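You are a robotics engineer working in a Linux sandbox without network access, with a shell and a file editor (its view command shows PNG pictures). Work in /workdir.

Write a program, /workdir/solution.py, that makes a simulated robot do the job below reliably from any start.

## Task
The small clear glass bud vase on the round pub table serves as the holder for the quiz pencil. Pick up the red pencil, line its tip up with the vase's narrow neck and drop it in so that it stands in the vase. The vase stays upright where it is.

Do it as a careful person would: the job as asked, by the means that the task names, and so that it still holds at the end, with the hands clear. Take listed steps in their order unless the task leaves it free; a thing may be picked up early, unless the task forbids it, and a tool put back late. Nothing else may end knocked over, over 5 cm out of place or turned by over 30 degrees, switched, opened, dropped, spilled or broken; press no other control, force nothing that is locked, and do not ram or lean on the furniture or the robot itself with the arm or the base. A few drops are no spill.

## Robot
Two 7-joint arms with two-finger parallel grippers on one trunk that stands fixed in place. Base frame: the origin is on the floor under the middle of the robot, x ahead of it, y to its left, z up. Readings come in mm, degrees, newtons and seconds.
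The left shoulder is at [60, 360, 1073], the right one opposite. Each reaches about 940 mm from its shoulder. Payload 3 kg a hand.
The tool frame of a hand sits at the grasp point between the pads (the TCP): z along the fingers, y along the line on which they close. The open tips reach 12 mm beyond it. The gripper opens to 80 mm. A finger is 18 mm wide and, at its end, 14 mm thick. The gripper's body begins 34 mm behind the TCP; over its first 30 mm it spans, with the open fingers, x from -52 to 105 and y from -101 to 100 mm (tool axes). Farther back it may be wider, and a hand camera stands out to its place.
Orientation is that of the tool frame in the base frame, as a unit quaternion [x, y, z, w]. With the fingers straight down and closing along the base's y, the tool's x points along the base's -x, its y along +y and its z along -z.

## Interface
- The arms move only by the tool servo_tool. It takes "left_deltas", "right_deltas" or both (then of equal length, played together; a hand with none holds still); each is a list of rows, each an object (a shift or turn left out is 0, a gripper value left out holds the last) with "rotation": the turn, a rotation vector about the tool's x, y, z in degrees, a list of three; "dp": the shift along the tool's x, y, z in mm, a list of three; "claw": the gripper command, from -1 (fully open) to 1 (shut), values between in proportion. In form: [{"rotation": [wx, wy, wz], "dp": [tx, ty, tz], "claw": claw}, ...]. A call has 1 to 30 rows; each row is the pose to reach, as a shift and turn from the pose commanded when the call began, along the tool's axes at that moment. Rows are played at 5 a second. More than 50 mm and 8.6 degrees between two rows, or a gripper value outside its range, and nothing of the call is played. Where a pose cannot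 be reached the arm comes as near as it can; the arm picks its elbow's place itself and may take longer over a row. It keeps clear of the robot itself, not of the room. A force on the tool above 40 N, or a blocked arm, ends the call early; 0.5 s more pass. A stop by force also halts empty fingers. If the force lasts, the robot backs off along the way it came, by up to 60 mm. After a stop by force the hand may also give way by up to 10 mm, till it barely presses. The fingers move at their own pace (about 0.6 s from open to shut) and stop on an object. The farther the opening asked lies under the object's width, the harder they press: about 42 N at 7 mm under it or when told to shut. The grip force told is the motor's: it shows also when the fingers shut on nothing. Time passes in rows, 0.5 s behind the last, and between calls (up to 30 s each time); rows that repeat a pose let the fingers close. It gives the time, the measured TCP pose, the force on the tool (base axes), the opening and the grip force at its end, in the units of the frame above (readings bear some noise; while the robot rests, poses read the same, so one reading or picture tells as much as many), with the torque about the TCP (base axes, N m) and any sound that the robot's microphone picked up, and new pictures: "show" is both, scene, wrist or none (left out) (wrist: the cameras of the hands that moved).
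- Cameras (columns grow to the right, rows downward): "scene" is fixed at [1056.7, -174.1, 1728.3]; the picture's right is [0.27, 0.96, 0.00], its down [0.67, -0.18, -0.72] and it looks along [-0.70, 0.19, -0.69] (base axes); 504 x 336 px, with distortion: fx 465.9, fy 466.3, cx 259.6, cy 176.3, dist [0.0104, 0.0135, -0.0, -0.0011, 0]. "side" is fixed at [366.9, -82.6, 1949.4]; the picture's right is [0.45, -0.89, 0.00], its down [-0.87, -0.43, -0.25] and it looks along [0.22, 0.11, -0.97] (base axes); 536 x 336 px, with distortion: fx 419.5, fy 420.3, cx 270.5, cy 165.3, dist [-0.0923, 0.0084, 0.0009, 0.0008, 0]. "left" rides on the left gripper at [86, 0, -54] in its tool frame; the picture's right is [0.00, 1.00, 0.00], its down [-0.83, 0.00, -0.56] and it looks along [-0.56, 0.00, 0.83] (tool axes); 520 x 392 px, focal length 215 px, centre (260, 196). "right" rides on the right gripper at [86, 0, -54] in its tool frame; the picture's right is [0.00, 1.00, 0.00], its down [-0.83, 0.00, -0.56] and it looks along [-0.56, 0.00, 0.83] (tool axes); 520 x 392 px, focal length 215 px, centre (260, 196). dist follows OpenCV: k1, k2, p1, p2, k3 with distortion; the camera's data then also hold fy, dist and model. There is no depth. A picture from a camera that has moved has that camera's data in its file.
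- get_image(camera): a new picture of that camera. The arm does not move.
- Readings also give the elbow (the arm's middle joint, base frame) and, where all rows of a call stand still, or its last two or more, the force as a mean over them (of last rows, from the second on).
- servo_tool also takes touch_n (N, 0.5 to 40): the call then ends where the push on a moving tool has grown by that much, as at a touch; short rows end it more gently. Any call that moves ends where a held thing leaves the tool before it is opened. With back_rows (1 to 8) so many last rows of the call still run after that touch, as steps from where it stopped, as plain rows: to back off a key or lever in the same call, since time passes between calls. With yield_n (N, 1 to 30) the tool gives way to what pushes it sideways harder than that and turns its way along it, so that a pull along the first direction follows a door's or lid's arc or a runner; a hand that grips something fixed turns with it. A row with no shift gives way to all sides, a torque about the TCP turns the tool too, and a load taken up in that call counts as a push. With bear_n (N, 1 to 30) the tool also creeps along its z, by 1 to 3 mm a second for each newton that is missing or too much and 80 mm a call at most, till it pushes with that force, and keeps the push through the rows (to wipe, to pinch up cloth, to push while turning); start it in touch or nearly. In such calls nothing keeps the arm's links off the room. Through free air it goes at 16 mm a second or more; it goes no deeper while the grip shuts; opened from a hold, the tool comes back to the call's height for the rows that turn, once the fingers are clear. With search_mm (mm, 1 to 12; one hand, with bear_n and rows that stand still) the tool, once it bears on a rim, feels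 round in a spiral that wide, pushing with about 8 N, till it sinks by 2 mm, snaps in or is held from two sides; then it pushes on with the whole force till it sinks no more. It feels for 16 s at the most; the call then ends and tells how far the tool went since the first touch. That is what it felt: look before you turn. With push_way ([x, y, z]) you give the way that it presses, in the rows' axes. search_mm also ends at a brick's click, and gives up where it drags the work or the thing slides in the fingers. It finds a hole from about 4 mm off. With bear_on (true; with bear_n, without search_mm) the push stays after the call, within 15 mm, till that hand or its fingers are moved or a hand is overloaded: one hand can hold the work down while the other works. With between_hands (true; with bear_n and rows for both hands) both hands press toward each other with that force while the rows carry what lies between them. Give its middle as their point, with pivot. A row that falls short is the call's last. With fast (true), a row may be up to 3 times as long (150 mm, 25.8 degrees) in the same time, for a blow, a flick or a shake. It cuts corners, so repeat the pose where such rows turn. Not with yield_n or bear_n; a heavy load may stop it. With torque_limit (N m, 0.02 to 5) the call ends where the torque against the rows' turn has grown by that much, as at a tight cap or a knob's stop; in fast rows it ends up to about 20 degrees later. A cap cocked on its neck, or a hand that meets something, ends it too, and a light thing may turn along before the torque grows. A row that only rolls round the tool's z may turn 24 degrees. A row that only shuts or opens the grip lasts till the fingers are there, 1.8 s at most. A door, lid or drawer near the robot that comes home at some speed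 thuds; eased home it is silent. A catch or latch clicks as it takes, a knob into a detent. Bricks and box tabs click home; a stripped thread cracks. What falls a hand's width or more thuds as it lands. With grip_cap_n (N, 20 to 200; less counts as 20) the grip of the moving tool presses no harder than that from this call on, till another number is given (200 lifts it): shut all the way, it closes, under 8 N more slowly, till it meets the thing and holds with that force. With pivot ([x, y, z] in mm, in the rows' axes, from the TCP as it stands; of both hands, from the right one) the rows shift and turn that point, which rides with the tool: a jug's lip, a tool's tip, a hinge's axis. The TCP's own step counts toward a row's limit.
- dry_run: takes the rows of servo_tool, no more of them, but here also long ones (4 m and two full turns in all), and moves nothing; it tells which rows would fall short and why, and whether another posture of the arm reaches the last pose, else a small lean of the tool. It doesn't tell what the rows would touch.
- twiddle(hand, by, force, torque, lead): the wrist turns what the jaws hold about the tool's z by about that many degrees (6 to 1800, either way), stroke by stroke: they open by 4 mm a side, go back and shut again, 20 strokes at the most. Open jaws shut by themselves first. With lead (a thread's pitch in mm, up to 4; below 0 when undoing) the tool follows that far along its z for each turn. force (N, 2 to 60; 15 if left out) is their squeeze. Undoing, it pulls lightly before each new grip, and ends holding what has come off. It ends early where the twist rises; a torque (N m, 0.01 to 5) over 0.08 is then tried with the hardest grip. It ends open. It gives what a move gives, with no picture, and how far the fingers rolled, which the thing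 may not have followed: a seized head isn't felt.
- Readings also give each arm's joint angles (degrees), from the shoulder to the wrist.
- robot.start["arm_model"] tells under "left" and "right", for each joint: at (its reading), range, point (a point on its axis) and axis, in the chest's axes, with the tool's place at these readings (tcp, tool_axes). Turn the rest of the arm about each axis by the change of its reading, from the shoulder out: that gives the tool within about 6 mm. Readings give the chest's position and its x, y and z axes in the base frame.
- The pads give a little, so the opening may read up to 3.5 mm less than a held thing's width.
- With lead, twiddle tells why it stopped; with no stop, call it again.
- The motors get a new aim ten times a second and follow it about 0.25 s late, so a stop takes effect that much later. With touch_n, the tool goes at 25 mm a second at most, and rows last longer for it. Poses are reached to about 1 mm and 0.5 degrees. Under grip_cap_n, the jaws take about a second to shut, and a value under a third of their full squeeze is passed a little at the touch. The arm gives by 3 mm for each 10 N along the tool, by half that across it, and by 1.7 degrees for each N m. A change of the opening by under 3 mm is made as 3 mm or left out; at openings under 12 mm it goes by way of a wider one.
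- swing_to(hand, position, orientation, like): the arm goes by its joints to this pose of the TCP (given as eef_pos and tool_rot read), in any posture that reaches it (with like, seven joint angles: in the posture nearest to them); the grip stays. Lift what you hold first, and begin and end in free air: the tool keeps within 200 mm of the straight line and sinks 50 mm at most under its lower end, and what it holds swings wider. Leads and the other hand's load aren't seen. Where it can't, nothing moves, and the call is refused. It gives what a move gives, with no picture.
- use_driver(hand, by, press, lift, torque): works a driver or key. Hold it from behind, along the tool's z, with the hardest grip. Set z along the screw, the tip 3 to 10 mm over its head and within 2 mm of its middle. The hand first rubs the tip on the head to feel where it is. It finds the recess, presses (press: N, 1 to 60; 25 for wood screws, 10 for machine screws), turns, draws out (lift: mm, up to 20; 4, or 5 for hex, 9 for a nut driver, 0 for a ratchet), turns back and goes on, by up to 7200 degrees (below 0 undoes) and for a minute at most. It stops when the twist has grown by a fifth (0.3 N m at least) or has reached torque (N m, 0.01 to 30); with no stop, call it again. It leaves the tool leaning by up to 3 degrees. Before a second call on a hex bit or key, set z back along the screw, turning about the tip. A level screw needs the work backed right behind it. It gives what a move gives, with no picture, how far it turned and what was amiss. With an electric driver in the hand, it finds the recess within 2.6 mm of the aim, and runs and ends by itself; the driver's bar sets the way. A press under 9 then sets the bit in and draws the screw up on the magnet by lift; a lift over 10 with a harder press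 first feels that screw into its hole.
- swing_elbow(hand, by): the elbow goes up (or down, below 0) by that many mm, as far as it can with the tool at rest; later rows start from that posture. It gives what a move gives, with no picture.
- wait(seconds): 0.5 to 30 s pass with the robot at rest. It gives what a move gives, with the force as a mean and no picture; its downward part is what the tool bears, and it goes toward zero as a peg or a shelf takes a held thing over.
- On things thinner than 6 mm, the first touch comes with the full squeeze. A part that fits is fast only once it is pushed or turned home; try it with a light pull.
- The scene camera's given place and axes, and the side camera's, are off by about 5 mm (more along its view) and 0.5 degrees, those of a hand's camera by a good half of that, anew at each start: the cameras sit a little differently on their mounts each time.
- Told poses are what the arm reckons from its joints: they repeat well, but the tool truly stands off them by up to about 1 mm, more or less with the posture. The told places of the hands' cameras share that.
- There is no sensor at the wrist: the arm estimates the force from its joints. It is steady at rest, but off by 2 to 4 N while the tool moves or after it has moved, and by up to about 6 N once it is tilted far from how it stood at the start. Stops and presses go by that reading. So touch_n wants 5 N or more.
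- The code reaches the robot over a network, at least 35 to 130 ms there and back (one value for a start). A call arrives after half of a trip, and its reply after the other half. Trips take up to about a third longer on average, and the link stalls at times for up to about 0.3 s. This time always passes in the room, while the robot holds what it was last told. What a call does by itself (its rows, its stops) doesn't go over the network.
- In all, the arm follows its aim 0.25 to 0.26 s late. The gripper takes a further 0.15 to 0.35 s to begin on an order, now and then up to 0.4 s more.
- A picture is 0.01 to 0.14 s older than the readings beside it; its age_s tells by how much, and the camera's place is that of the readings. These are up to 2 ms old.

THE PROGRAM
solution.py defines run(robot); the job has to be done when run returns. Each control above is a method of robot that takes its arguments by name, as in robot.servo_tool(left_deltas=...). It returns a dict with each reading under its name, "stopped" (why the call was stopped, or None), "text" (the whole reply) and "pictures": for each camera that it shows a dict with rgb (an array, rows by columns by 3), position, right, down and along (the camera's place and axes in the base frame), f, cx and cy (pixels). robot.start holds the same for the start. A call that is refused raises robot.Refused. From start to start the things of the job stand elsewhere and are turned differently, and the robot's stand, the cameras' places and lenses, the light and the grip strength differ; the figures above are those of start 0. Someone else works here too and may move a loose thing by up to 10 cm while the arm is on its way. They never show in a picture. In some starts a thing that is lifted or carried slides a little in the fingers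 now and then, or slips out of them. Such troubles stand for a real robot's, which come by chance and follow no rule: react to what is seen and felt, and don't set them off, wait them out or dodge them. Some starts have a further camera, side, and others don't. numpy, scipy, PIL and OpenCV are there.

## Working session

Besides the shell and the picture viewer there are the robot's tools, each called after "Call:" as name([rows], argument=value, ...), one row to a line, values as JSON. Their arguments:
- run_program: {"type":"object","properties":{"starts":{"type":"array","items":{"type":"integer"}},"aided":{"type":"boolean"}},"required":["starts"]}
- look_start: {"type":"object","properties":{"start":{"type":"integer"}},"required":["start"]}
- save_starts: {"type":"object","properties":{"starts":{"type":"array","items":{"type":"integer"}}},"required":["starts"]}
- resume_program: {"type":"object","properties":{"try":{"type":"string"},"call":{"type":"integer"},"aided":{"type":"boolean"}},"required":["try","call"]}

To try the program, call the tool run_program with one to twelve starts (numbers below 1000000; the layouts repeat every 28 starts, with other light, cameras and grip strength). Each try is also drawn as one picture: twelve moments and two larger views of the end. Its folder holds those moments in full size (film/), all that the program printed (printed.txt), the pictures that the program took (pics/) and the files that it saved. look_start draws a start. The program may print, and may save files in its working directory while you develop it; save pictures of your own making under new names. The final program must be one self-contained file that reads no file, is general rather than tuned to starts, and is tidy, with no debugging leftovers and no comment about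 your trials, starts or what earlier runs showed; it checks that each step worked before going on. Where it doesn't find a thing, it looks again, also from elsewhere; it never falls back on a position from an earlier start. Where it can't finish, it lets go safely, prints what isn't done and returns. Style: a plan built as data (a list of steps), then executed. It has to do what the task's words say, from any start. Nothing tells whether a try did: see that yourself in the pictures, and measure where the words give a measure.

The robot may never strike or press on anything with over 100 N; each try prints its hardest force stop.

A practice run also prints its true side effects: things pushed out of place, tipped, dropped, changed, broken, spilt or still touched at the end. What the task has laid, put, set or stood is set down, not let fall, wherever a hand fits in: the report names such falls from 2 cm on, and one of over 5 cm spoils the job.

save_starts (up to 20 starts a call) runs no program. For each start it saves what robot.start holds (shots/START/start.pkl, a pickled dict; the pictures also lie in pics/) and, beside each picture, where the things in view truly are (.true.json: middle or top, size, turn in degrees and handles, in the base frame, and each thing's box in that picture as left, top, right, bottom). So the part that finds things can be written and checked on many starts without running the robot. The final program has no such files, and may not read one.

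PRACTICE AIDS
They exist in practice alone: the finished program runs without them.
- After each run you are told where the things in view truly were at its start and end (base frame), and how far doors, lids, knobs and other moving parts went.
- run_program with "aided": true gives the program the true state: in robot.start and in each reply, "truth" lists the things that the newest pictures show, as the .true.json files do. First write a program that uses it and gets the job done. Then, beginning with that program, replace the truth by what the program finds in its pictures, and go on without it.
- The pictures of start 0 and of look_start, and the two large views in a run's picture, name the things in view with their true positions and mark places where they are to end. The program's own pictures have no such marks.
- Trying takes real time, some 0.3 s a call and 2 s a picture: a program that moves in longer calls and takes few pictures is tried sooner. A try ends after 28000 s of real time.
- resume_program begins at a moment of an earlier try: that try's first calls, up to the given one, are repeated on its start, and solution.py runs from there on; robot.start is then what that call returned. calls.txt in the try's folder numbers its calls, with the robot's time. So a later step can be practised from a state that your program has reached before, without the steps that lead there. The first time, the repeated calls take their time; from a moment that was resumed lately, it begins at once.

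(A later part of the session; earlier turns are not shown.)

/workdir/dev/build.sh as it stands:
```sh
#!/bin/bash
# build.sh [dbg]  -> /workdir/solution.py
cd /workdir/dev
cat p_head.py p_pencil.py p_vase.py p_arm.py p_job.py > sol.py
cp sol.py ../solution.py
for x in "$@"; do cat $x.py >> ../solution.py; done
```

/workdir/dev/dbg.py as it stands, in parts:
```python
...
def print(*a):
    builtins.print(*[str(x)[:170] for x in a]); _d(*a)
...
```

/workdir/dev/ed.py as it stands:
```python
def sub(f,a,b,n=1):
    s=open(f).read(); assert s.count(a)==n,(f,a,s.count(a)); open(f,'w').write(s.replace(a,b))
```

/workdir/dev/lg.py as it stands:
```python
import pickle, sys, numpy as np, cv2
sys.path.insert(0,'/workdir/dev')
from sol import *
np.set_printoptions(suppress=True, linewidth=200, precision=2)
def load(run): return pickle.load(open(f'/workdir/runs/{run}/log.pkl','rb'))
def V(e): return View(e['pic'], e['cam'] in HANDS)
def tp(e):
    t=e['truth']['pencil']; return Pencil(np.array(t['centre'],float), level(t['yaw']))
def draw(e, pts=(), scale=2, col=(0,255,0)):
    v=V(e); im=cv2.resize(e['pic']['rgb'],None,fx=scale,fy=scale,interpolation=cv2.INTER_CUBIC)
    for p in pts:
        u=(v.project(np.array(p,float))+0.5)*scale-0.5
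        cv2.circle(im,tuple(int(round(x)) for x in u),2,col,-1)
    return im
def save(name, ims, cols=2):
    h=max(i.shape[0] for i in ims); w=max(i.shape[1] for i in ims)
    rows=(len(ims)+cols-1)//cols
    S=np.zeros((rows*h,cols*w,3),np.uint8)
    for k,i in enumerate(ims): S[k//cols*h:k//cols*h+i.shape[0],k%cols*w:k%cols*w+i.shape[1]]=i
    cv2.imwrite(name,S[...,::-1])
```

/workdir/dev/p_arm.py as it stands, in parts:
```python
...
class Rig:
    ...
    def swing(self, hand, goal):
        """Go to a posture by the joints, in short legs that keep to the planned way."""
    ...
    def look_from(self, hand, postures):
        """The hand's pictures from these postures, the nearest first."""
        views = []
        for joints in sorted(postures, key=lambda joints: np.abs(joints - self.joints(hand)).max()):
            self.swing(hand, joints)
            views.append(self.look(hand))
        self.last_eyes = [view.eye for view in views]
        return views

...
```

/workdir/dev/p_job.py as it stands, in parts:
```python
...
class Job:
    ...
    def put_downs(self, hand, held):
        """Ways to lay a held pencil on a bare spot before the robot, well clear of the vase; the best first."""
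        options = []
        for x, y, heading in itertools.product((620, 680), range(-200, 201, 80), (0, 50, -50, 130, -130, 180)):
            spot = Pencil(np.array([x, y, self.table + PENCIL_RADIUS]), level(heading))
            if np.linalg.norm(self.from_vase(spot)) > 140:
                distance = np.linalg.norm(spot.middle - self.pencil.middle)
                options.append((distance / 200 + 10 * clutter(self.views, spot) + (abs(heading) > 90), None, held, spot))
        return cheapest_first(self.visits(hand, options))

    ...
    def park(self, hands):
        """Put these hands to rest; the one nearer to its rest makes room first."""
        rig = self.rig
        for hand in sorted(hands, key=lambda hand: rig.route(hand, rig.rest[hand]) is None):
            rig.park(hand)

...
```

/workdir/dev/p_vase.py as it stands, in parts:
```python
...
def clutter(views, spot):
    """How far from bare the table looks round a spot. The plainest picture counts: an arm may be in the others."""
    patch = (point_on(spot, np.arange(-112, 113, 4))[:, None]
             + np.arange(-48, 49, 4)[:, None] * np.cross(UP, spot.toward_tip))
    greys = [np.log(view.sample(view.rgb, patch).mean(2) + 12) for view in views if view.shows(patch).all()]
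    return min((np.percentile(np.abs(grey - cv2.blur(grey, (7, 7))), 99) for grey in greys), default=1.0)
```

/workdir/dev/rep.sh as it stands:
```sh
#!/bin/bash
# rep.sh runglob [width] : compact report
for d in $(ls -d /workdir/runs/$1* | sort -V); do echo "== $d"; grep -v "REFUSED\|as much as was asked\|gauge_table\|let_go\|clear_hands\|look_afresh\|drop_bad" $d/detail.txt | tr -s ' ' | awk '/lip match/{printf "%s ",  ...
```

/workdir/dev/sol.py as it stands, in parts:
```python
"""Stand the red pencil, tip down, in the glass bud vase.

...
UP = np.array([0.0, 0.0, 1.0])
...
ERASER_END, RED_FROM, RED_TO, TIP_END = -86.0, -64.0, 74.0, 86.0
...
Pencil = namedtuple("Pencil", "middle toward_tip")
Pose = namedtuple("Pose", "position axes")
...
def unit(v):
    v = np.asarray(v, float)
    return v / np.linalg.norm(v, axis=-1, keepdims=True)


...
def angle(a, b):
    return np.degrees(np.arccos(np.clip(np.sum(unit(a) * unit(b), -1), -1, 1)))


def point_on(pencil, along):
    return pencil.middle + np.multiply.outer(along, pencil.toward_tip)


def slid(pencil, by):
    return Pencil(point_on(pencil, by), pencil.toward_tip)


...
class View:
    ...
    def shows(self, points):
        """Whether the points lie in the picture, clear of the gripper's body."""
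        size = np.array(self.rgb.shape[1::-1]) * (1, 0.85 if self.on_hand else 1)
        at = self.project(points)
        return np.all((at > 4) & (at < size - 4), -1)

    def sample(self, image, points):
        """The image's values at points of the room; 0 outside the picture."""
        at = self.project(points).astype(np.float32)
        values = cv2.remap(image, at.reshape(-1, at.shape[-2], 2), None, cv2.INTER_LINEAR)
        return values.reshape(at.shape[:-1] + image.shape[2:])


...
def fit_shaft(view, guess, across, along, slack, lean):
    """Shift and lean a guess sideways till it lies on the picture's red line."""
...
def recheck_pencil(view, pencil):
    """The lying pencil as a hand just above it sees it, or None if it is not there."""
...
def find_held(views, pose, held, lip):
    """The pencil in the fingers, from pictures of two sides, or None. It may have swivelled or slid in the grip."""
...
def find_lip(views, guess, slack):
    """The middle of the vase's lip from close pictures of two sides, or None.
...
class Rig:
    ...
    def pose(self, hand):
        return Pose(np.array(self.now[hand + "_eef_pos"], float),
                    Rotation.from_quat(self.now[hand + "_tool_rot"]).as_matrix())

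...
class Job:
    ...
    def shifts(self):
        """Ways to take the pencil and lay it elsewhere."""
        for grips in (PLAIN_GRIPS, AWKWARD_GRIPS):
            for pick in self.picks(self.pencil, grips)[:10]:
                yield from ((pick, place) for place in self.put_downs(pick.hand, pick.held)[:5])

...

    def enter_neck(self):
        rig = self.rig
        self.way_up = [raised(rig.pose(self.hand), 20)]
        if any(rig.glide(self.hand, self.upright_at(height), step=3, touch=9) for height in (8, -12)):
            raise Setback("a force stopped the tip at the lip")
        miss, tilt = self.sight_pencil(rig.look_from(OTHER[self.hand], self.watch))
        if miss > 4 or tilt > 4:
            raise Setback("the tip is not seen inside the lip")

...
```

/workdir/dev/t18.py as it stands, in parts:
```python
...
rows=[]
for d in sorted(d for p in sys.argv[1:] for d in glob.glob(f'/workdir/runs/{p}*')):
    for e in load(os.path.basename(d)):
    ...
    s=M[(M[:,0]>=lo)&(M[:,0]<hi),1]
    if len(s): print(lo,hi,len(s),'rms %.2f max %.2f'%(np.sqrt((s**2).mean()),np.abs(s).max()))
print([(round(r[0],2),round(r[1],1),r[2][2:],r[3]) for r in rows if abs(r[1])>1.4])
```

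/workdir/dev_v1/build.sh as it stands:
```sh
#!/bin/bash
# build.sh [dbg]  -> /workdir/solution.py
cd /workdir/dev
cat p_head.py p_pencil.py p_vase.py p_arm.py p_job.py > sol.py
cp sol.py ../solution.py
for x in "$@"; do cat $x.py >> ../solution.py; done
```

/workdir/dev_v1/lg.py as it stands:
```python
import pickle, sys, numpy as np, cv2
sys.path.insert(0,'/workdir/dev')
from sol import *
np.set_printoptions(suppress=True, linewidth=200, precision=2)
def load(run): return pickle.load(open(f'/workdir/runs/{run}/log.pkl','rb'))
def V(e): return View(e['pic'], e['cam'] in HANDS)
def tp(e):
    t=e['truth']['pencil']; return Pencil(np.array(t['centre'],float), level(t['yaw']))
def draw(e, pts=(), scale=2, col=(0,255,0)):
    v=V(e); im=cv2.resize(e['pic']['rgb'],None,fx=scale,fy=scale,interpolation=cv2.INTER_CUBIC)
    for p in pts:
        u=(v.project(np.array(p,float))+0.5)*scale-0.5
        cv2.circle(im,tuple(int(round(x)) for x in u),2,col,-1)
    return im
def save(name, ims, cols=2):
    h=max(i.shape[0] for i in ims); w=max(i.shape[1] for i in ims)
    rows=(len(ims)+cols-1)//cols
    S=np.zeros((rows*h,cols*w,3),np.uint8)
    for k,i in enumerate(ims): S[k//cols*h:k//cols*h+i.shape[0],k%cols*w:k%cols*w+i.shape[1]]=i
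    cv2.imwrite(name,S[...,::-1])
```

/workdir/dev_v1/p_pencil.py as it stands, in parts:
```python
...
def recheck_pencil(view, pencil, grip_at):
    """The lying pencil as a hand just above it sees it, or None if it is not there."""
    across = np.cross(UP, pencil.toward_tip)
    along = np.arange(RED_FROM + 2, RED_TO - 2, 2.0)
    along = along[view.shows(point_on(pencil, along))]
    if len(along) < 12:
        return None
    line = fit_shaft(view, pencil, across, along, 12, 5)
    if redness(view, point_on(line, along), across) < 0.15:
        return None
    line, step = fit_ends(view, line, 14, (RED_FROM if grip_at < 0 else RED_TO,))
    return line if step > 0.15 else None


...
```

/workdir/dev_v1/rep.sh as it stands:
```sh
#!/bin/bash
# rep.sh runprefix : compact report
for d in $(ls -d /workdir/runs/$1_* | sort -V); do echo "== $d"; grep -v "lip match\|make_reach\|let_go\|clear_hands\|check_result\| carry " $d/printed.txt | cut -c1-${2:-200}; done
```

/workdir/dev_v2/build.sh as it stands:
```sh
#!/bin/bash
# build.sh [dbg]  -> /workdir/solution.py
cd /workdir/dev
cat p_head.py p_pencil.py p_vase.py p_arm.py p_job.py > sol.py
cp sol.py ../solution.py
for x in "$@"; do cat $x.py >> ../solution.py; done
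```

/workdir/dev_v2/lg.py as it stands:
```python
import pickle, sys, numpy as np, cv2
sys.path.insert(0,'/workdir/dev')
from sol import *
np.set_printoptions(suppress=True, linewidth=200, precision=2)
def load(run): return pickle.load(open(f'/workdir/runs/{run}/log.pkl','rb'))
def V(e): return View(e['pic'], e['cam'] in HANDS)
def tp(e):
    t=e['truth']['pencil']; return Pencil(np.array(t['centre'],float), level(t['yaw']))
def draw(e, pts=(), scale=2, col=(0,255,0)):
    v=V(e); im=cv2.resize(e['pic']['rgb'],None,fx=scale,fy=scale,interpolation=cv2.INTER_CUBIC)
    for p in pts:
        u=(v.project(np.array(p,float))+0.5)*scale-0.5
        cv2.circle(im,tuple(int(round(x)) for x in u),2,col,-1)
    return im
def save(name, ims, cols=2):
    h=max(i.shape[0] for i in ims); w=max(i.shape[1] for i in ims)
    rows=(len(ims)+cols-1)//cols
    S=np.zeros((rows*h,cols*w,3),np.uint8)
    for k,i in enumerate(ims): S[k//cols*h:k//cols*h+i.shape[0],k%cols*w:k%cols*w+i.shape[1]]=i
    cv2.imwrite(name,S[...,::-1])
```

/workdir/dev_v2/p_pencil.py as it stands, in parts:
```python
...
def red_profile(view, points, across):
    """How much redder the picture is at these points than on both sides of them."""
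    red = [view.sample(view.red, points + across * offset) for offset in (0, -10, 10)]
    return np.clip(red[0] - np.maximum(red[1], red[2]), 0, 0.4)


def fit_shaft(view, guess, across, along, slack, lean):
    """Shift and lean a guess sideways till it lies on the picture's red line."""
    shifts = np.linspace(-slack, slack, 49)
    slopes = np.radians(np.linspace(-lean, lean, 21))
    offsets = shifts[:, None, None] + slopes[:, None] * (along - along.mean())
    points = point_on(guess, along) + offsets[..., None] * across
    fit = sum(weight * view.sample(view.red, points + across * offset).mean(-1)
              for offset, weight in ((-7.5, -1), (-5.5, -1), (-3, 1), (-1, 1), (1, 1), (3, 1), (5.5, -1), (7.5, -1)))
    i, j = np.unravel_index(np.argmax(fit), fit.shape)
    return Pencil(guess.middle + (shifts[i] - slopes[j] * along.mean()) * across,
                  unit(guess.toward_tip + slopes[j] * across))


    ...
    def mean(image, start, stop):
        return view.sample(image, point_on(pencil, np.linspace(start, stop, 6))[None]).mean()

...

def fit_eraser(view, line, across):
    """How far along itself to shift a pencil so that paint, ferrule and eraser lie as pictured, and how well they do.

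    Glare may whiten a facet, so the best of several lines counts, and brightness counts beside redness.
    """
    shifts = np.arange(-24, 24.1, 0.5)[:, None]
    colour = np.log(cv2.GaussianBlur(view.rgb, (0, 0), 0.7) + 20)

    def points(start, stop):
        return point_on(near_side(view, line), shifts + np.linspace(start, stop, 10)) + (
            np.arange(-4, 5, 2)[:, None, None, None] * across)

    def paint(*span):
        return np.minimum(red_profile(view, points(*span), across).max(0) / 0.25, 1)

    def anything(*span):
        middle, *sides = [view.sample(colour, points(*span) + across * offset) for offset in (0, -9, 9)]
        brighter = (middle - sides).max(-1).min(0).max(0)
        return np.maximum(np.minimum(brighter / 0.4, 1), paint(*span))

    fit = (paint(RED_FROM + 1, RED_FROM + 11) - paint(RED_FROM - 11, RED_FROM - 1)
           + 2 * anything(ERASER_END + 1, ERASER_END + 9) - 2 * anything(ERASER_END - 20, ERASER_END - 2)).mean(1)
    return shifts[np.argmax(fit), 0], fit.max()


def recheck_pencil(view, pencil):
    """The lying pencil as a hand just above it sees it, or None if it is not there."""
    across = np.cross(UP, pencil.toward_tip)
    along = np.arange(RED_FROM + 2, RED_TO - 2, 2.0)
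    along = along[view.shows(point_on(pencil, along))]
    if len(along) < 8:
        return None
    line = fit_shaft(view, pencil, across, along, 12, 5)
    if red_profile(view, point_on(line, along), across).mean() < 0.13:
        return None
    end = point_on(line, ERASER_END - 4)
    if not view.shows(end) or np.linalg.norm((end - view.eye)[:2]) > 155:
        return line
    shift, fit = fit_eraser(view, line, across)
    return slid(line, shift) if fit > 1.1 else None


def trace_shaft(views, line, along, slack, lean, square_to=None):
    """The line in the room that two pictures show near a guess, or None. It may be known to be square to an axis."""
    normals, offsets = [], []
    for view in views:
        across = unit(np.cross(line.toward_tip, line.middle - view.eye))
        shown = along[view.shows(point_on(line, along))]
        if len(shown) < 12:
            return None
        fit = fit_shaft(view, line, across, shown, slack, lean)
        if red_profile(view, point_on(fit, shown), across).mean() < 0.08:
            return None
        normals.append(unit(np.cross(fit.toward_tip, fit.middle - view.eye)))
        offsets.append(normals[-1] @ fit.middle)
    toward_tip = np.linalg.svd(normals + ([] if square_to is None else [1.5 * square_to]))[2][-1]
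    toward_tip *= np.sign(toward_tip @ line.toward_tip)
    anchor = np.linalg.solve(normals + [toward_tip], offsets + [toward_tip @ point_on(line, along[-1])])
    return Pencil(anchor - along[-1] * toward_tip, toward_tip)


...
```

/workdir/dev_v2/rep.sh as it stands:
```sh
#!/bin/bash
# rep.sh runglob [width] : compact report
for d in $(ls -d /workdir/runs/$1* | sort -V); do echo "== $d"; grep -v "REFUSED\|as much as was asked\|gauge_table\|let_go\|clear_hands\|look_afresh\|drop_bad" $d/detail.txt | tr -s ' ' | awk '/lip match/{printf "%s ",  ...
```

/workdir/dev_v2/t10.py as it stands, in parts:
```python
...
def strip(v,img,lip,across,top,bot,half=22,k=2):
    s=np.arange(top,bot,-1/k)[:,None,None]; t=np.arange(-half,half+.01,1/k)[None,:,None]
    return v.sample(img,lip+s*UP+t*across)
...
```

```bash
cd /workdir; dev/rep.sh 014_start1/ 170 | grep -B3 "not seen where it lay"; cd dev; python3 - <<'E'
from lg import *
L=load('014_start1'); ims=[]
for e in L:
    if e['step']=='pick_up' and e['cam']==e['hand'] and e['pencil'] and e['n']>40:
        p=Pencil(*e['pencil']); p=Pencil(np.append(p.middle[:2],e['table']+3.8),p.toward_tip); r=recheck_pencil(V(e),p)
        print(e['n'],e['truth']['pencil']['centre'],e['truth']['pencil']['yaw'],p.middle,np.degrees(np.arctan2(p.toward_tip[1],p.toward_tip[0])).round(),r and r.middle)
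        if r is None: ims.append(draw(e,point_on(p,np.array([-86,-64,74,86.])),1))
save('a.png',ims,2)
E
```

```text
49 [584.0, -49.0, 1070.0] 162.0 [ 585.82  -50.84 1069.85] 162.0 [ 586.78  -52.74 1069.85]
52 [584.0, -50.0, 1070.0] 162.0 [ 586.78  -52.74 1070.2 ] 162.0 [ 588.11  -53.48 1070.2 ]
82 [649.0, -46.0, 1070.0] 122.0 [ 648.56  -45.47 1070.2 ] 122.0 [ 650.52  -51.32 1070.2 ]
85 [649.0, -46.0, 1070.0] 122.0 [ 650.52  -51.32 1070.2 ] 123.0 None
113 [649.0, -46.0, 1070.0] 122.0 [ 647.32  -46.63 1070.2 ] 123.0 [ 650.29  -51.26 1070.2 ]
116 [649.0, -46.0, 1070.0] 122.0 [ 650.29  -51.26 1070.2 ] 123.0 None
146 [649.0, -46.0, 1070.0] 122.0 [ 644.1   -40.87 1070.2 ] 123.0 [ 648.32  -41.72 1070.2 ]
149 [649.0, -46.0, 1070.0] 122.0 [ 648.32  -41.72 1070.2 ] 122.0 [ 648.21  -41.8  1070.2 ]grep: /workdir/runs/014_start1/calls.txt/detail.txt: Not a directory
grep: /workdir/runs/014_start1/detail.txt/detail.txt: Not a directory
grep: /workdir/runs/014_start1/film/detail.txt: No such file or directory
grep: /workdir/runs/014_start1/film.png/detail.txt: Not a directory
grep: /workdir/runs/014_start1/log.pkl/detail.txt: Not a directory
grep: /workdir/runs/014_start1/moves.txt/detail.txt: Not a directory
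grep: /workdir/runs/014_start1/pics/detail.txt: No such file or directory
grep: /workdir/runs/014_start1/printed.txt/detail.txt: Not a directory
grep: /workdir/runs/014_start1/solution.py/detail.txt: Not a directory
```

View /workdir/dev/a.png

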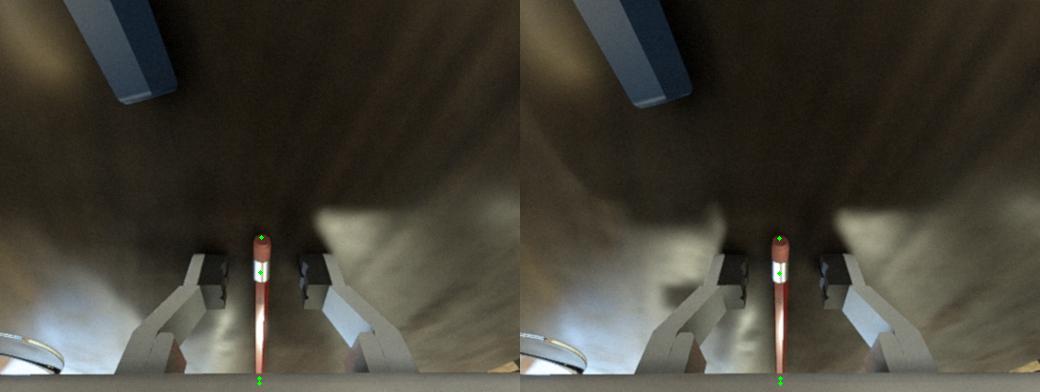

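```bash
cd /workdir/dev; cat > t20.py <<'E'
from lg import *
import glob,os
from scipy.spatial.transform import Rotation
R={k:[] for k in ('line','neck_old','neck_new','az')}
for d in sorted(d for p in sys.argv[1:] for d in glob.glob(f'/workdir/runs/{p}*')):
    L=load(os.path.basename(d)); 
    for k,e in enumerate(L):
        if e['step']=='enter_neck' and L[k-1]['step']=='line_up' and k+1<len(L) and L[k+1]['step']=='enter_neck':
            def meas(a,b,newlip):
                vs=[V(a),V(b)]; h=b['hand']; pose=Pose(np.array(b['now'][h+'_eef_pos']),Rotation.from_quat(b['now'][h+'_tool_rot']).as_matrix())
                lip=find_lip(vs,b['lip'],8) if newlip else b['lip']
                if lip is None: return np.array([np.nan]*2)
                p=find_held(vs,pose,Pencil(*b['held']),lip); T=b['truth']
                if p is None: return np.array([np.nan]*2)
                return (p.middle-lip)[:2]-np.subtract(T['pencil']['centre'],T['bud vase']['centre'])[:2]
            if e['truth']['pencil']['tilt']<80 or 'bud vase' not in e['truth']: continue
            r=[meas(L[k-2],L[k-1],1),meas(e,L[k+1],0),meas(e,L[k+1],1)]
            s=[unit((e['lip']-V(x).eye)[:2]) for x in (e,L[k+1])]; az=angle(*s)
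            for n,x in zip(R,r+[az]): R[n].append(x)
            if max(np.linalg.norm(r,axis=1))>1.7 or np.isnan(r).any(): print(os.path.basename(d),e['n'],np.round(r,1).tolist(),round(az),[x['pic'].get('age_s') for x in (e,L[k+1])])
for n in list(R)[:3]:
    x=np.linalg.norm(R[n],axis=1); print(n,len(x),np.isnan(x).sum(),'rms %.2f'%np.sqrt(np.nanmean(x**2)),np.nanpercentile(x,[50,90,100]))
x=np.linalg.norm((np.array(R['line'])+R['neck_new'])/2,axis=1); print('avg',np.sqrt(np.nanmean(x**2)),np.nanpercentile(x,[50,90,100])); print(np.sort(R['az']).round())
E
./build.sh dbg; python3 t20.py 009 010 011 013 014
```

```text
010_start19 46 [[-0.4, 1.3], [-0.5, 0.8], [-1.1, 2.3]] 40 [0.033, 0.042]
011_start22 136 [[2.1, -0.8], [1.5, 0.4], [-0.3, 2.1]] 51 [0.024, 0.05]
013_start27 37 [[0.8, -0.0], [1.4, -0.7], [1.6, -1.2]] 59 [0.042, 0.021]
013_start33 77 [[0.2, -1.3], [-0.5, -1.7], [-0.3, -1.2]] 68 [0.043, 0.024]
013_start55 86 [[-0.2, -1.0], [1.2, -1.3], [1.8, -1.4]] 71 [0.022, 0.035]
014_start10 150 [[1.2, 0.2], [0.3, 2.7], [0.4, 3.4]] 50 [0.066, 0.065]
014_start4 74 [[0.1, 2.2], [-0.5, 1.3], [nan, nan]] 61 [0.015, 0.028]
014_start7 69 [[0.9, 0.9], [1.4, 2.1], [1.4, 2.1]] 58 [0.033, 0.048]
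014_start9 47 [[0.3, 0.0], [nan, nan], [nan, nan]] 64 [0.034, 0.026]
line 36 0 rms 1.14 [1.07 1.51 2.25]
neck_old 36 1 rms 1.27 [1.15 1.73 2.74]
neck_new 36 2 rms 1.35 [0.99 2.24 3.41]
avg 1.0407757946169878 [0.79 1.47 1.98]
[39. 40. 40. 49. 50. 51. 51. 51. 58. 58. 59. 59. 60. 61. 61. 62. 64. 68. 68. 68. 69. 69. 69. 69. 69. 69. 69. 70. 70. 71. 71. 71. 71. 71. 71. 80.]
```

```bash
cd /workdir/dev; cat > t21.py <<'E'
from lg import *
ims=[]
for run,n in (('014_start10',150),('014_start7',69),('011_start22',136)):
    L=load(run); k=[i for i,e in enumerate(L) if e['n']==n][0]
    for e in L[k-2:k+2]:
        v=V(e); T=e['truth']; lip=e['lip']; ac=unit(np.cross(lip-v.eye,UP))
        z,a=np.meshgrid(np.arange(150,-40,-0.5),np.arange(-25,25,0.2),indexing='ij')
        im=np.clip(v.sample(v.rgb,lip+UP*z[...,None]+ac*a[...,None])*1.2,0,255).astype(np.uint8).copy()
        pc=np.array(T['pencil']['centre'],float); g=Pencil(np.append(lip[:2],pc[2]),-UP); al=np.arange(-42,72,2.); al=al[point_on(g,al)[:,2]>lip[2]+4]
        f=fit_shaft(v,g,ac,al,12,5); f=fit_shaft(v,f,ac,al,3,1.5)
        for p in point_on(f,al[::6]):
            for o in (-3.8,3.8): cv2.circle(im,(int(((p-lip)@ac+o+25)*5),int((150-(p[2]-lip[2]))*2)),1,(0,255,0),-1)
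        cv2.putText(im,f"{e['n']} {np.linalg.norm(v.eye-lip):.0f}",(2,14),0,0.5,(255,255,0),1); ims.append(im)
save('a.png',ims,6)
E
python3 t21.py
```

```text
(no output)
```

View /workdir/dev/a.png

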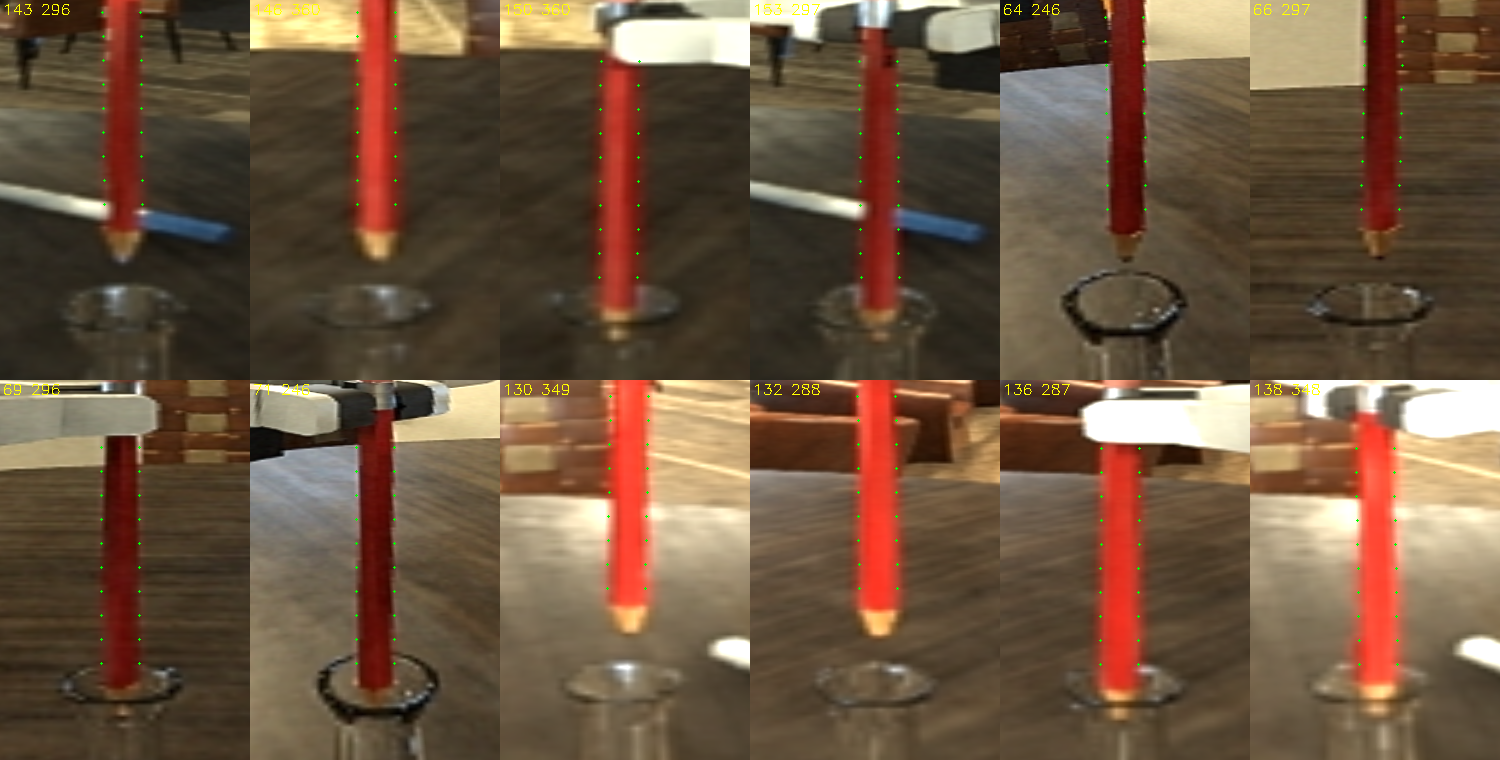

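```bash
cd /workdir/dev; python3 - <<'E'
from ed import sub
sub('p_arm.py','''            self.swing(hand, joints)
            views.append''','''            self.swing(hand, joints)
            self.now = self.robot.wait(seconds=0.6)  # a picture is older than its pose, so the arm has to be still
            views.append''')
sub('p_pencil.py','''def fit_shaft(''','''def shaft_redness(view, points, across):
    """How red a shaft through these points shows. Glare may whiten a facet, so the reddest one counts."""
    return red_profile(view, points + np.arange(-3, 3.1, 1.5)[:, None, None] * across, across).max(0).mean()


def fit_shaft(''')
sub('p_pencil.py','if red_profile(view, point_on(line, along), across).mean() < 0.13:','if shaft_redness(view, point_on(line, along), across) < 0.13:')
sub('p_pencil.py','if red_profile(view, point_on(fit, shown), across).mean() < 0.08:','if shaft_redness(view, point_on(fit, shown), across) < 0.1:')
E
./build.sh dbg; cat > t22.py <<'E'
from lg import *
import glob,os,sol
pos,neg=[],[]
_s=sol.shaft_redness; last=[0]
def s(*a): last[0]=_s(*a); return last[0]
sol.shaft_redness=s
_f=sol.fit_eraser; lf=[None]
def f(*a): r=_f(*a); lf[0]=r[1]; return r
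sol.fit_eraser=f
errs=[]
for d in sorted(d for p in sys.argv[1:] for d in glob.glob(f'/workdir/runs/{p}*')):
    for e in load(os.path.basename(d)):
        if e['step'] in('pick_up','bring_into_reach') and e['cam']==e['hand'] and e['pencil'] and e['now'][e['hand']+'_eef_pos'][2]<1120:
            p=Pencil(*e['pencil']); p=Pencil(np.append(p.middle[:2],e['table']+3.8),p.toward_tip); last[0]=0; lf[0]=None; r=recheck_pencil(V(e),p); t=tp(e)
            dl,da=abs((t.middle-p.middle)@np.cross(UP,p.toward_tip)),abs((t.middle-p.middle)@p.toward_tip)
            near=dl<10 and da<20
            (pos if near else neg).append(last[0])
            if r: errs.append(((r.middle-t.middle)@np.cross(UP,p.toward_tip),(r.middle-t.middle)@p.toward_tip))
            if near==(r is None): print(os.path.basename(d),e['n'],round(dl),round(da),r is not None,round(last[0],2),lf[0],'pencil' in e['fresh'])
print(np.sort(pos)[:12],len(pos)); print(np.sort(neg)[::-1][:12],len(neg)); print(np.percentile(np.abs(errs),[50,90,99,100],axis=0))
E
python3 t22.py 009 010 011 013 014
```

```text
009_start10 21 1 23 True 0.4 2.0 True
009_start10 40 3 23 True 0.4 2.5677845 True
013_start34 14 13 62 True 0.24 None True
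013_start34 17 3 62 True 0.28 None True
[0.3  0.32 0.33 0.33 0.34 0.34 0.34 0.34 0.35 0.35 0.35 0.35] 172
[0.4  0.4  0.28 0.28 0.26 0.25 0.24 0.22 0.03 0.02 0.02 0.02] 19
[[ 1.68  2.01]
 [ 3.5   6.64]
 [ 4.46 26.33]
 [ 4.89 61.8 ]]
```

```bash
cd /workdir/dev; python3 - <<'E'
from ed import sub
sub('p_pencil.py','''def fit_eraser(view, line, across):
    """How far along itself to shift a pencil so that paint, ferrule and eraser lie as pictured, and how well they do.
''','''def fit_close_end(view, line, across, end):
    """How far along itself to shift a pencil so that this end lies as a close picture shows it, and how well it does.
''')
sub('p_pencil.py','''    fit = (paint(RED_FROM + 1, RED_FROM + 11) - paint(RED_FROM - 11, RED_FROM - 1)
           + 2 * anything(ERASER_END + 1, ERASER_END + 9) - 2 * anything(ERASER_END - 20, ERASER_END - 2)).mean(1)
    return shifts[np.argmax(fit), 0], fit.max()
''','''    if end == TIP_END:
        fit = 2 * (paint(RED_TO - 11, RED_TO - 1) - paint(RED_TO + 1, RED_TO + 11)).mean(1)
    else:
        fit = (paint(RED_FROM + 1, RED_FROM + 11) - paint(RED_FROM - 11, RED_FROM - 1)
               + 2 * anything(ERASER_END + 1, ERASER_END + 9) - 2 * anything(ERASER_END - 20, ERASER_END - 2)).mean(1)
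    return shifts[np.argmax(fit), 0], fit.max()
''')
sub('p_pencil.py','''    end = point_on(line, ERASER_END - 4)
    if not view.shows(end) or np.linalg.norm((end - view.eye)[:2]) > 155:
        return line
    shift, fit = fit_eraser(view, line, across)
    return slid(line, shift) if fit > 1.1 else None
''','''    for end in (ERASER_END, TIP_END):
        place = point_on(line, end + 4 * np.sign(end))
        if view.shows(place) and np.linalg.norm((place - view.eye)[:2]) < 155:
            shift, fit = fit_close_end(view, line, across, end)
            return slid(line, shift) if fit > 1.1 else None
    return line
''')
sub('p_pencil.py','across) < 0.13:','across) < 0.15:')
sub('t22.py','_f=sol.fit_eraser; lf=[None]','_f=sol.fit_close_end; lf=[None]; tips=[]')
sub('t22.py','sol.fit_eraser=f','sol.fit_close_end=f')
sub('t22.py','lf[0]=r[1];','lf[0]=r[1]; tips.append((a[3],r[1]));')
open('t22.py','a').write("T=np.array(tips); print(np.sort(T[T[:,0]>0,1])); print(np.sort(T[T[:,0]<0,1])[:15])\n")
E
./build.sh dbg; python3 t22.py 009 010 011 013 014
```

```text
009_start10 21 1 23 True 0.4 2.0 True
009_start10 40 3 23 True 0.4 2.5677845 True
[0.3  0.32 0.33 0.33 0.34 0.34 0.34 0.34 0.35 0.35 0.35 0.35] 172
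[0.4  0.4  0.28 0.28 0.26 0.25 0.24 0.22 0.03 0.02 0.02 0.02] 19
[[ 1.65  1.91]
 [ 3.5   5.91]
 [ 4.46  9.47]
 [ 4.89 14.52]]
[0.   0.   1.36 1.37 1.41 1.41 1.45 1.46 1.48 1.52 1.53 1.53 1.54 1.55 1.57 1.6  1.61 1.63 1.64 1.71 1.73 1.74 1.77 1.78 1.78 1.78 1.79 1.8  1.81 1.81 1.81 1.82]
[0.34 0.39 0.8  0.94 1.73 1.85 1.94 1.95 2.   2.01 2.02 2.06 2.09 2.1  2.11]
```

```bash
cd /workdir/dev; python3 - <<'E'
from ed import sub
sub('p_pencil.py','fit = 2 * (paint(RED_TO - 11','fit = 2.5 * (paint(RED_TO - 11')
sub('p_job.py','"""Put these hands to rest; the one nearer to its rest makes room first."""','"""Put these hands to rest; one whose way is blocked goes last."""')
E
./build.sh; awk 'length>120{print FILENAME": "FNR": "length}' ../solution.py; python3 -m pyflakes ../solution.py 2>&1 | head; python3 -m pycodestyle --max-line-length=120 ../solution.py 2>&1 | head; python3 - <<'E'
import ast,re,collections
s=open('/workdir/solution.py').read(); t=ast.parse(s)
names=collections.Counter(re.findall(r'[A-Za-z_]\w*',s))
defs=[n.name for n in ast.walk(t) if isinstance(n,(ast.FunctionDef,ast.ClassDef))]+[n.id for n in ast.walk(t) if isinstance(n,ast.Name) and isinstance(n.ctx,ast.Store)]+[n.attr for n in ast.walk(t) if isinstance(n,ast.Attribute) and isinstance(n.ctx,ast.Store)]
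print({d for d in defs if names[d]<2}, len(s.split('\n')))
for f in ast.walk(t):
    if isinstance(f,ast.FunctionDef):
        st={n.id for n in ast.walk(f) if isinstance(n,ast.Name) and isinstance(n.ctx,ast.Store)}|{a.arg for a in f.args.args}
        ld={n.id for n in ast.walk(f) if isinstance(n,ast.Name) and isinstance(n.ctx,ast.Load)}
        if st-ld-{'_','self'}: print(f.name,st-ld)
E
grep -n -B3 -A2 "^# -----" ../solution.py | head -70; sed -n 1,66p ../solution.py
```

```text
../solution.py: 934: 121
python3.13: No module named pyflakes
python3.13: No module named pycodestyle
{'run'} 1294
64-    """A step did not work out; the job is taken up again from a fresh look."""
65-
66-
67:# ---------------------------------------------------------------- geometry
68-
69-def unit(v):
--
169-    return min(LIP_HEIGHT - VASE_FLOOR - LAST_DROP, free_length - 8)
170-
171-
172:# ---------------------------------------------------------------- pictures
173-
174-class View:
--
215-        return values.reshape(at.shape[:-1] + image.shape[2:])
216-
217-
218:# ---------------------------------------------------------------- finding the pencil
219-
220-def red_strokes(view):
--
422-        line = line and trace_shaft(views, line, np.arange(RED_FROM, 20, 2.0), slack, lean)
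423-    return line if line and angle(line.toward_tip, -UP) < 15 and off_axis(lip, line) < LIP_RADIUS else None
424-
425:# ---------------------------------------------------------------- finding the vase
426-
427-def line_field(view):
--
505-    greys = [np.log(view.sample(view.rgb, patch).mean(2) + 12) for view in views if view.shows(patch).all()]
506-    return min((np.percentile(np.abs(grey - cv2.blur(grey, (7, 7))), 99) for grey in greys), default=1.0)
507-
508:# ---------------------------------------------------------------- the arms
509-
510-class Arm:
--
785-
786-
787-
788:# ---------------------------------------------------------------- the job
789-
790-def cheapest_first(options):
"""Stand the red pencil, tip down, in the glass bud vase.

One hand takes the pencil by its eraser end, turns it upright and lowers it through
the neck. The other hand's camera watches tip and lip from two sides, so the errors
of the camera's mount cancel out of the offset between them.
Lengths are in mm and angles in degrees, in the robot's base frame.
"""
import itertools
from collections import Counter, namedtuple

import cv2
import numpy as np
from scipy.spatial.transform import Rotation

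UP = np.array([0.0, 0.0, 1.0])
HANDS = ("left", "right")
OTHER = {"left": "right", "right": "left"}
SIDE = {"left": 1.0, "right": -1.0}

# The pencil, in mm from its middle toward its tip.
ERASER_END, RED_FROM, RED_TO, TIP_END = -86.0, -64.0, 74.0, 86.0
PENCIL_RADIUS = 3.8

# The vase: (height, outer radius) of its wall, its lip and its inner floor.
VASE_WALL = np.array([(2, 22.5), (10, 27), (20, 30.5), (30, 31.8), (40, 31), (50, 27.5), (60, 21.5),
                      (70, 14), (80, 9.3), (90, 8.3), (120, 8.3), (130, 8.8), (140, 10.3), (150, 12)])
LIP_HEIGHT, LIP_RADIUS, VASE_FLOOR = 149.0, 11.0, 12.0
STANDING_HEIGHT = VASE_FLOOR + TIP_END - ERASER_END

# The hand, in its tool frame: its camera, and balls (x, y, z, radius) that cover it.
CAMERA_PLACE = np.array([86.0, 0.0, -54.0])
CAMERA_AXES = np.array([[0, 1, 0], [-0.8275, 0, -0.5615], [-0.5615, 0, 0.8275]])
HAND_BALLS = np.array([(0, y, -62, 31) for y in (-76, -38, 0, 38, 76)]
                      + [(-36, 0, -54, 25), (86, 0, -54, 26), (50, 0, -70, 20), (0, -60, -125, 45),
                         (0, 60, -125, 45), (0, 0, -130, 52), (0, 0, -180, 56), (0, 0, -225, 56)], float)
FINGER_REACH, FINGER_HALF_WIDTH = 12.5, 9.0
FULL_OPENING, PICK_OPENING = 80.0, 34.0

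APPROACH = 30.0         # height of the look before the fingers go down to the table
HOVER = 26.0            # height of the tip over the lip while it is lined up
LAST_DROP = 6.0         # what is left for the pencil to fall when the fingers open
LIFTS = ((-110, 0), (-55, 0), (0, 0), (60, 0), (110, 0), (160, 0), (110, -40), (110, 40), (60, -80), (60, 80),
         (190, -25), (190, 25))  # ways up from the table: how far toward the shoulder, and by what angle aside
GRID_STEP = 3.0
LIP_MATCH = 0.085       # how clearly the vase's outline has to show in a close picture
ATTEMPTS = 14

LOOSE, HELD, RELEASED, STANDING = "loose", "held", "released", "standing"  # what the pencil is

Pencil = namedtuple("Pencil", "middle toward_tip")
Pose = namedtuple("Pose", "position axes")
Grip = namedtuple("Grip", "at camera_side lean skew")  # a skew grip turns the pencil on the table as it shuts
Visit = namedtuple("Visit", "hand grip held poses joints")  # a way between the table and the free air above
Step = namedtuple("Step", "name action stages")

# Grips that let the pencil go into the vase, and grips that only serve to lay it somewhere handier.
VASE_GRIPS, PLAIN_GRIPS, AWKWARD_GRIPS = [[Grip(*grip) for grip in itertools.product(*choices)] for choices in (
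    ([-62], (1, -1), (0, 12, -12, 22, -22), [0]),
    ((-62, -30, 0, 30, 60), (1, -1), (0, 12, -12, 22, -22), [0]),
    ((-74, -30, 30, 68), (1, -1), (0, 22, -22, 35, -35), (0, 20, -20, 36, -36)))]


class Setback(Exception):
    """A step did not work out; the job is taken up again from a fresh look."""
```

```bash
cd /workdir/dev; python3 - <<'E'
from ed import sub
import re
sub('p_job.py','''                distance = np.linalg.norm(spot.middle - self.pencil.middle)
                options.append((distance / 200 + 10 * clutter(self.views, spot) + (abs(heading) > 90), None, held, spot))
''','''                cost = np.linalg.norm(spot.middle - self.pencil.middle) / 200 + 10 * clutter(self.views, spot)
                options.append((cost + (abs(heading) > 90), None, held, spot))
''')
sub('p_head.py','''Grip = namedtuple("Grip", "at camera_side lean skew")  # a skew grip turns the pencil on the table as it shuts
''','''Grip = namedtuple("Grip", "at camera_side lean skew")
''')
sub('p_head.py','''# Grips that let the pencil go into the vase, and grips that only serve to lay it somewhere handier.
''','''# A grip tells where along the pencil the fingers are, whether the camera is on the tip's side, how far the tool
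# leans along the pencil, and how far the jaws turn it on the table as they shut. The first set lets the pencil go
# into the vase; the others only serve to lay it somewhere handier.
''')
sub('p_head.py','GRID_STEP = 3.0\n','GRID_STEP = 3.0         # spacing of the places on the table that are tried for the vase\n')
for k,f in enumerate(('p_head.py','p_pencil.py','p_vase.py','p_arm.py','p_job.py')):
    s=open(f).read().strip('\n')+'\n'
    open(f,'w').write(('\n\n' if k else '')+s)
E
./build.sh; awk 'length>120{print FNR": "length}' ../solution.py; python3 -c "
import re;s=open('/workdir/solution.py').read();print(len(re.findall(r'\n{4,}',s)), 'pickle' in s, 'open(' in s, 'truth' in s)"; cp ../solution.py ../candidate1.py
```

```text
0 False False False
```

Call:
run_program(starts=[100,101,102,103,104,105,106,107,108,109,110,111])

```text
start 100: the program ran to its end; ended at 232 s after 153 calls; force stops 0; side effects: none; picture: runs/015_start100/film.png
truly, at the start (base frame, mm): pencil middle [615.0, 167.0, 1070.0], turned 98.0 degrees; bud vase top [861.0, 105.0, 1078.0], turned 20.0 degrees; marker middle [827.0, -233.0, 1075.0], turned -135.0 degrees
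truly, at the end (base frame, mm): pencil middle [861.0, 105.0, 1165.0], turned -167.0 degrees; bud vase top [860.0, 105.0, 1078.0], turned 20.0 degrees
Could not pick up the pencil: the pencil is not seen where it lay
Could not pick up the pencil: the left hand did not reach its goal (stopped in row 9 (left hand): the held thing left the tool; the commanded pose is now the measured one)
Done: the pencil stands in the vase.

start 101: the program ran to its end; ended at 125 s after 72 calls; force stops 0; side effects: none; picture: runs/015_start101/film.png
truly, at the start (base frame, mm): pencil middle [723.0, 13.0, 1070.0], turned 151.0 degrees; bud vase top [663.0, -110.0, 1078.0], turned -6.0 degrees; bud vase middle [663.0, -110.0, 1141.0], turned -6.0 degrees; marker middle [827.0, -304.0, 1075.0], turned -135.0 degrees
truly, at the end (base frame, mm): pencil middle [663.0, -109.0, 1164.0], turned 6.0 degrees; bud vase top [663.0, -110.0, 1078.0], turned -6.0 degrees
Done: the pencil stands in the vase.

start 102: the program ran to its end; ended at 155 s after 100 calls; force stops 0; side effects: none; picture: runs/015_start102/film.png
truly, at the start (base frame, mm): pencil middle [738.0, -33.0, 1070.0], turned 129.0 degrees; bud vase top [673.0, -110.0, 1078.0], turned -69.0 degrees; bud vase middle [673.0, -110.0, 1141.0], turned -69.0 degrees
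truly, at the end (base frame, mm): pencil middle [673.0, -110.0, 1164.0], turned 161.0 degrees; bud vase top [673.0, -110.0, 1078.0], turned -69.0 degrees
Done: the pencil stands in the vase.

start 103: the program ran to its end; ended at 171 s after 102 calls; force stops 0; side effects: none; picture: runs/015_start103/film.png
truly, at the start (base frame, mm): pencil middle [594.0, -10.0, 1070.0], turned -67.0 degrees; bud vase top [798.0, -81.0, 1078.0], turned 5.0 degrees; bud vase middle [798.0, -81.0, 1141.0], turned 5.0 degrees
truly, at the end (base frame, mm): pencil middle [798.0, -82.0, 1164.0], turned 17.0 degrees
Done: the pencil stands in the vase.

start 104: the program ran to its end; ended at 132 s after 83 calls; force stops 0; side effects: none; picture: runs/015_start104/film.png
truly, at the start (base frame, mm): pencil middle [545.0, 152.0, 1070.0], turned 140.0 degrees; bud vase top [674.0, -25.0, 1078.0], turned 130.0 degrees; bud vase middle [674.0, -25.0, 1141.0], turned 130.0 degrees; marker middle [757.0, -233.0, 1075.0], turned -135.0 degrees
truly, at the end (base frame, mm): pencil middle [674.0, -24.0, 1164.0], turned -12.0 degrees; bud vase top [674.0, -25.0, 1078.0], turned 130.0 degrees
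Done: the pencil stands in the vase.

start 105: the program ran to its end; ended at 145 s after 93 calls; force stops 0; side effects: none; picture: runs/015_start105/film.png
truly, at the start (base frame, mm): pencil middle [648.0, -140.0, 1070.0], turned 16.0 degrees; bud vase top [790.0, -57.0, 1078.0], turned -60.0 degrees; marker middle [792.0, -340.0, 1075.0], turned -135.0 degrees; bud vase middle [790.0, -57.0, 1141.0], turned -60.0 degrees
truly, at the end (base frame, mm): pencil middle [789.0, -57.0, 1164.0], turned -37.0 degrees; bud vase top [790.0, -57.0, 1078.0], turned -60.0 degrees
Could not pick up the pencil: the pencil is not seen where it lay
Done: the pencil stands in the vase.

start 106: the program ran to its end; ended at 116 s after 72 calls; force stops 0; side effects: none; picture: runs/015_start106/film.png
truly, at the start (base frame, mm): pencil middle [513.0, -125.0, 1070.0], turned -35.0 degrees; bud vase top [848.0, -177.0, 1078.0], turned 167.0 degrees
truly, at the end (base frame, mm): pencil middle [847.0, -177.0, 1165.0], turned 55.0 degrees; bud vase top [848.0, -177.0, 1078.0], turned 167.0 degrees
Done: the pencil stands in the vase.

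start 107: the program ran to its end; ended at 106 s after 67 calls; force stops 0; side effects: none; picture: runs/015_start107/film.png
truly, at the start (base frame, mm): pencil middle [671.0, 135.0, 1070.0], turned 30.0 degrees; bud vase top [572.0, 28.0, 1078.0], turned 129.0 degrees; bud vase middle [572.0, 28.0, 1141.0], turned 129.0 degrees
truly, at the end (base frame, mm): pencil middle [572.0, 28.0, 1164.0], turned -85.0 degrees; bud vase top [572.0, 28.0, 1078.0], turned 129.0 degrees
Done: the pencil stands in the vase.

start 108: the program ran to its end; ended at 112 s after 68 calls; force stops 0; side effects: none; picture: runs/015_start108/film.png
truly, at the start (base frame, mm): pencil middle [621.0, 116.0, 1070.0], turned -104.0 degrees; bud vase top [689.0, -16.0, 1078.0], turned -142.0 degrees; bud vase middle [689.0, -16.0, 1141.0], turned -142.0 degrees; marker middle [792.0, -269.0, 1075.0], turned -135.0 degrees
truly, at the end (base frame, mm): pencil middle [690.0, -17.0, 1164.0], turned -158.0 degrees; bud vase top [689.0, -16.0, 1078.0], turned -142.0 degrees
Done: the pencil stands in the vase.

start 109: the program ran to its end; ended at 140 s after 95 calls; force stops 0; side effects: none; picture: runs/015_start109/film.png
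truly, at the start (base frame, mm): pencil middle [612.0, 178.0, 1070.0], turned 109.0 degrees; bud vase top [816.0, -88.0, 1078.0], turned -78.0 degrees; marker middle [721.0, -269.0, 1075.0], turned -135.0 degrees; bud vase middle [816.0, -88.0, 1141.0], turned -78.0 degrees
truly, at the end (base frame, mm): pencil middle [816.0, -87.0, 1164.0], turned 80.0 degrees; bud vase top [816.0, -88.0, 1078.0], turned -78.0 degrees
Could not check the result: the pencil is not seen standing in the vase
Done: the pencil stands in the vase.

start 110: the program ran to its end; ended at 120 s after 74 calls; force stops 0; side effects: none; picture: runs/015_start110/film.png
truly, at the start (base frame, mm): pencil middle [556.0, 87.0, 1070.0], turned 38.0 degrees; bud vase top [651.0, -211.0, 1078.0], turned -126.0 degrees; bud vase middle [651.0, -211.0, 1141.0], turned -126.0 degrees; marker middle [757.0, -304.0, 1075.0], turned -135.0 degrees
truly, at the end (base frame, mm): pencil middle [651.0, -211.0, 1165.0], turned 171.0 degrees; bud vase top [651.0, -211.0, 1078.0], turned -126.0 degrees; bud vase middle [651.0, -211.0, 1141.0], turned -126.0 degrees
Done: the pencil stands in the vase.

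start 111: the program ran to its end; ended at 141 s after 92 calls; force stops 0; side effects: none; picture: runs/015_start111/film.png
truly, at the start (base frame, mm): pencil middle [816.0, 21.0, 1070.0], turned 28.0 degrees; bud vase top [674.0, -141.0, 1078.0], turned 110.0 degrees; bud vase middle [674.0, -141.0, 1141.0], turned 110.0 degrees; marker middle [757.0, -304.0, 1075.0], turned -135.0 degrees
truly, at the end (base frame, mm): pencil middle [674.0, -140.0, 1165.0], turned -82.0 degrees; bud vase top [674.0, -141.0, 1078.0], turned 110.0 degrees; bud vase middle [674.0, -141.0, 1141.0], turned 110.0 degrees
Could not pick up the pencil: the pencil is not seen where it lay
Done: the pencil stands in the vase.
```

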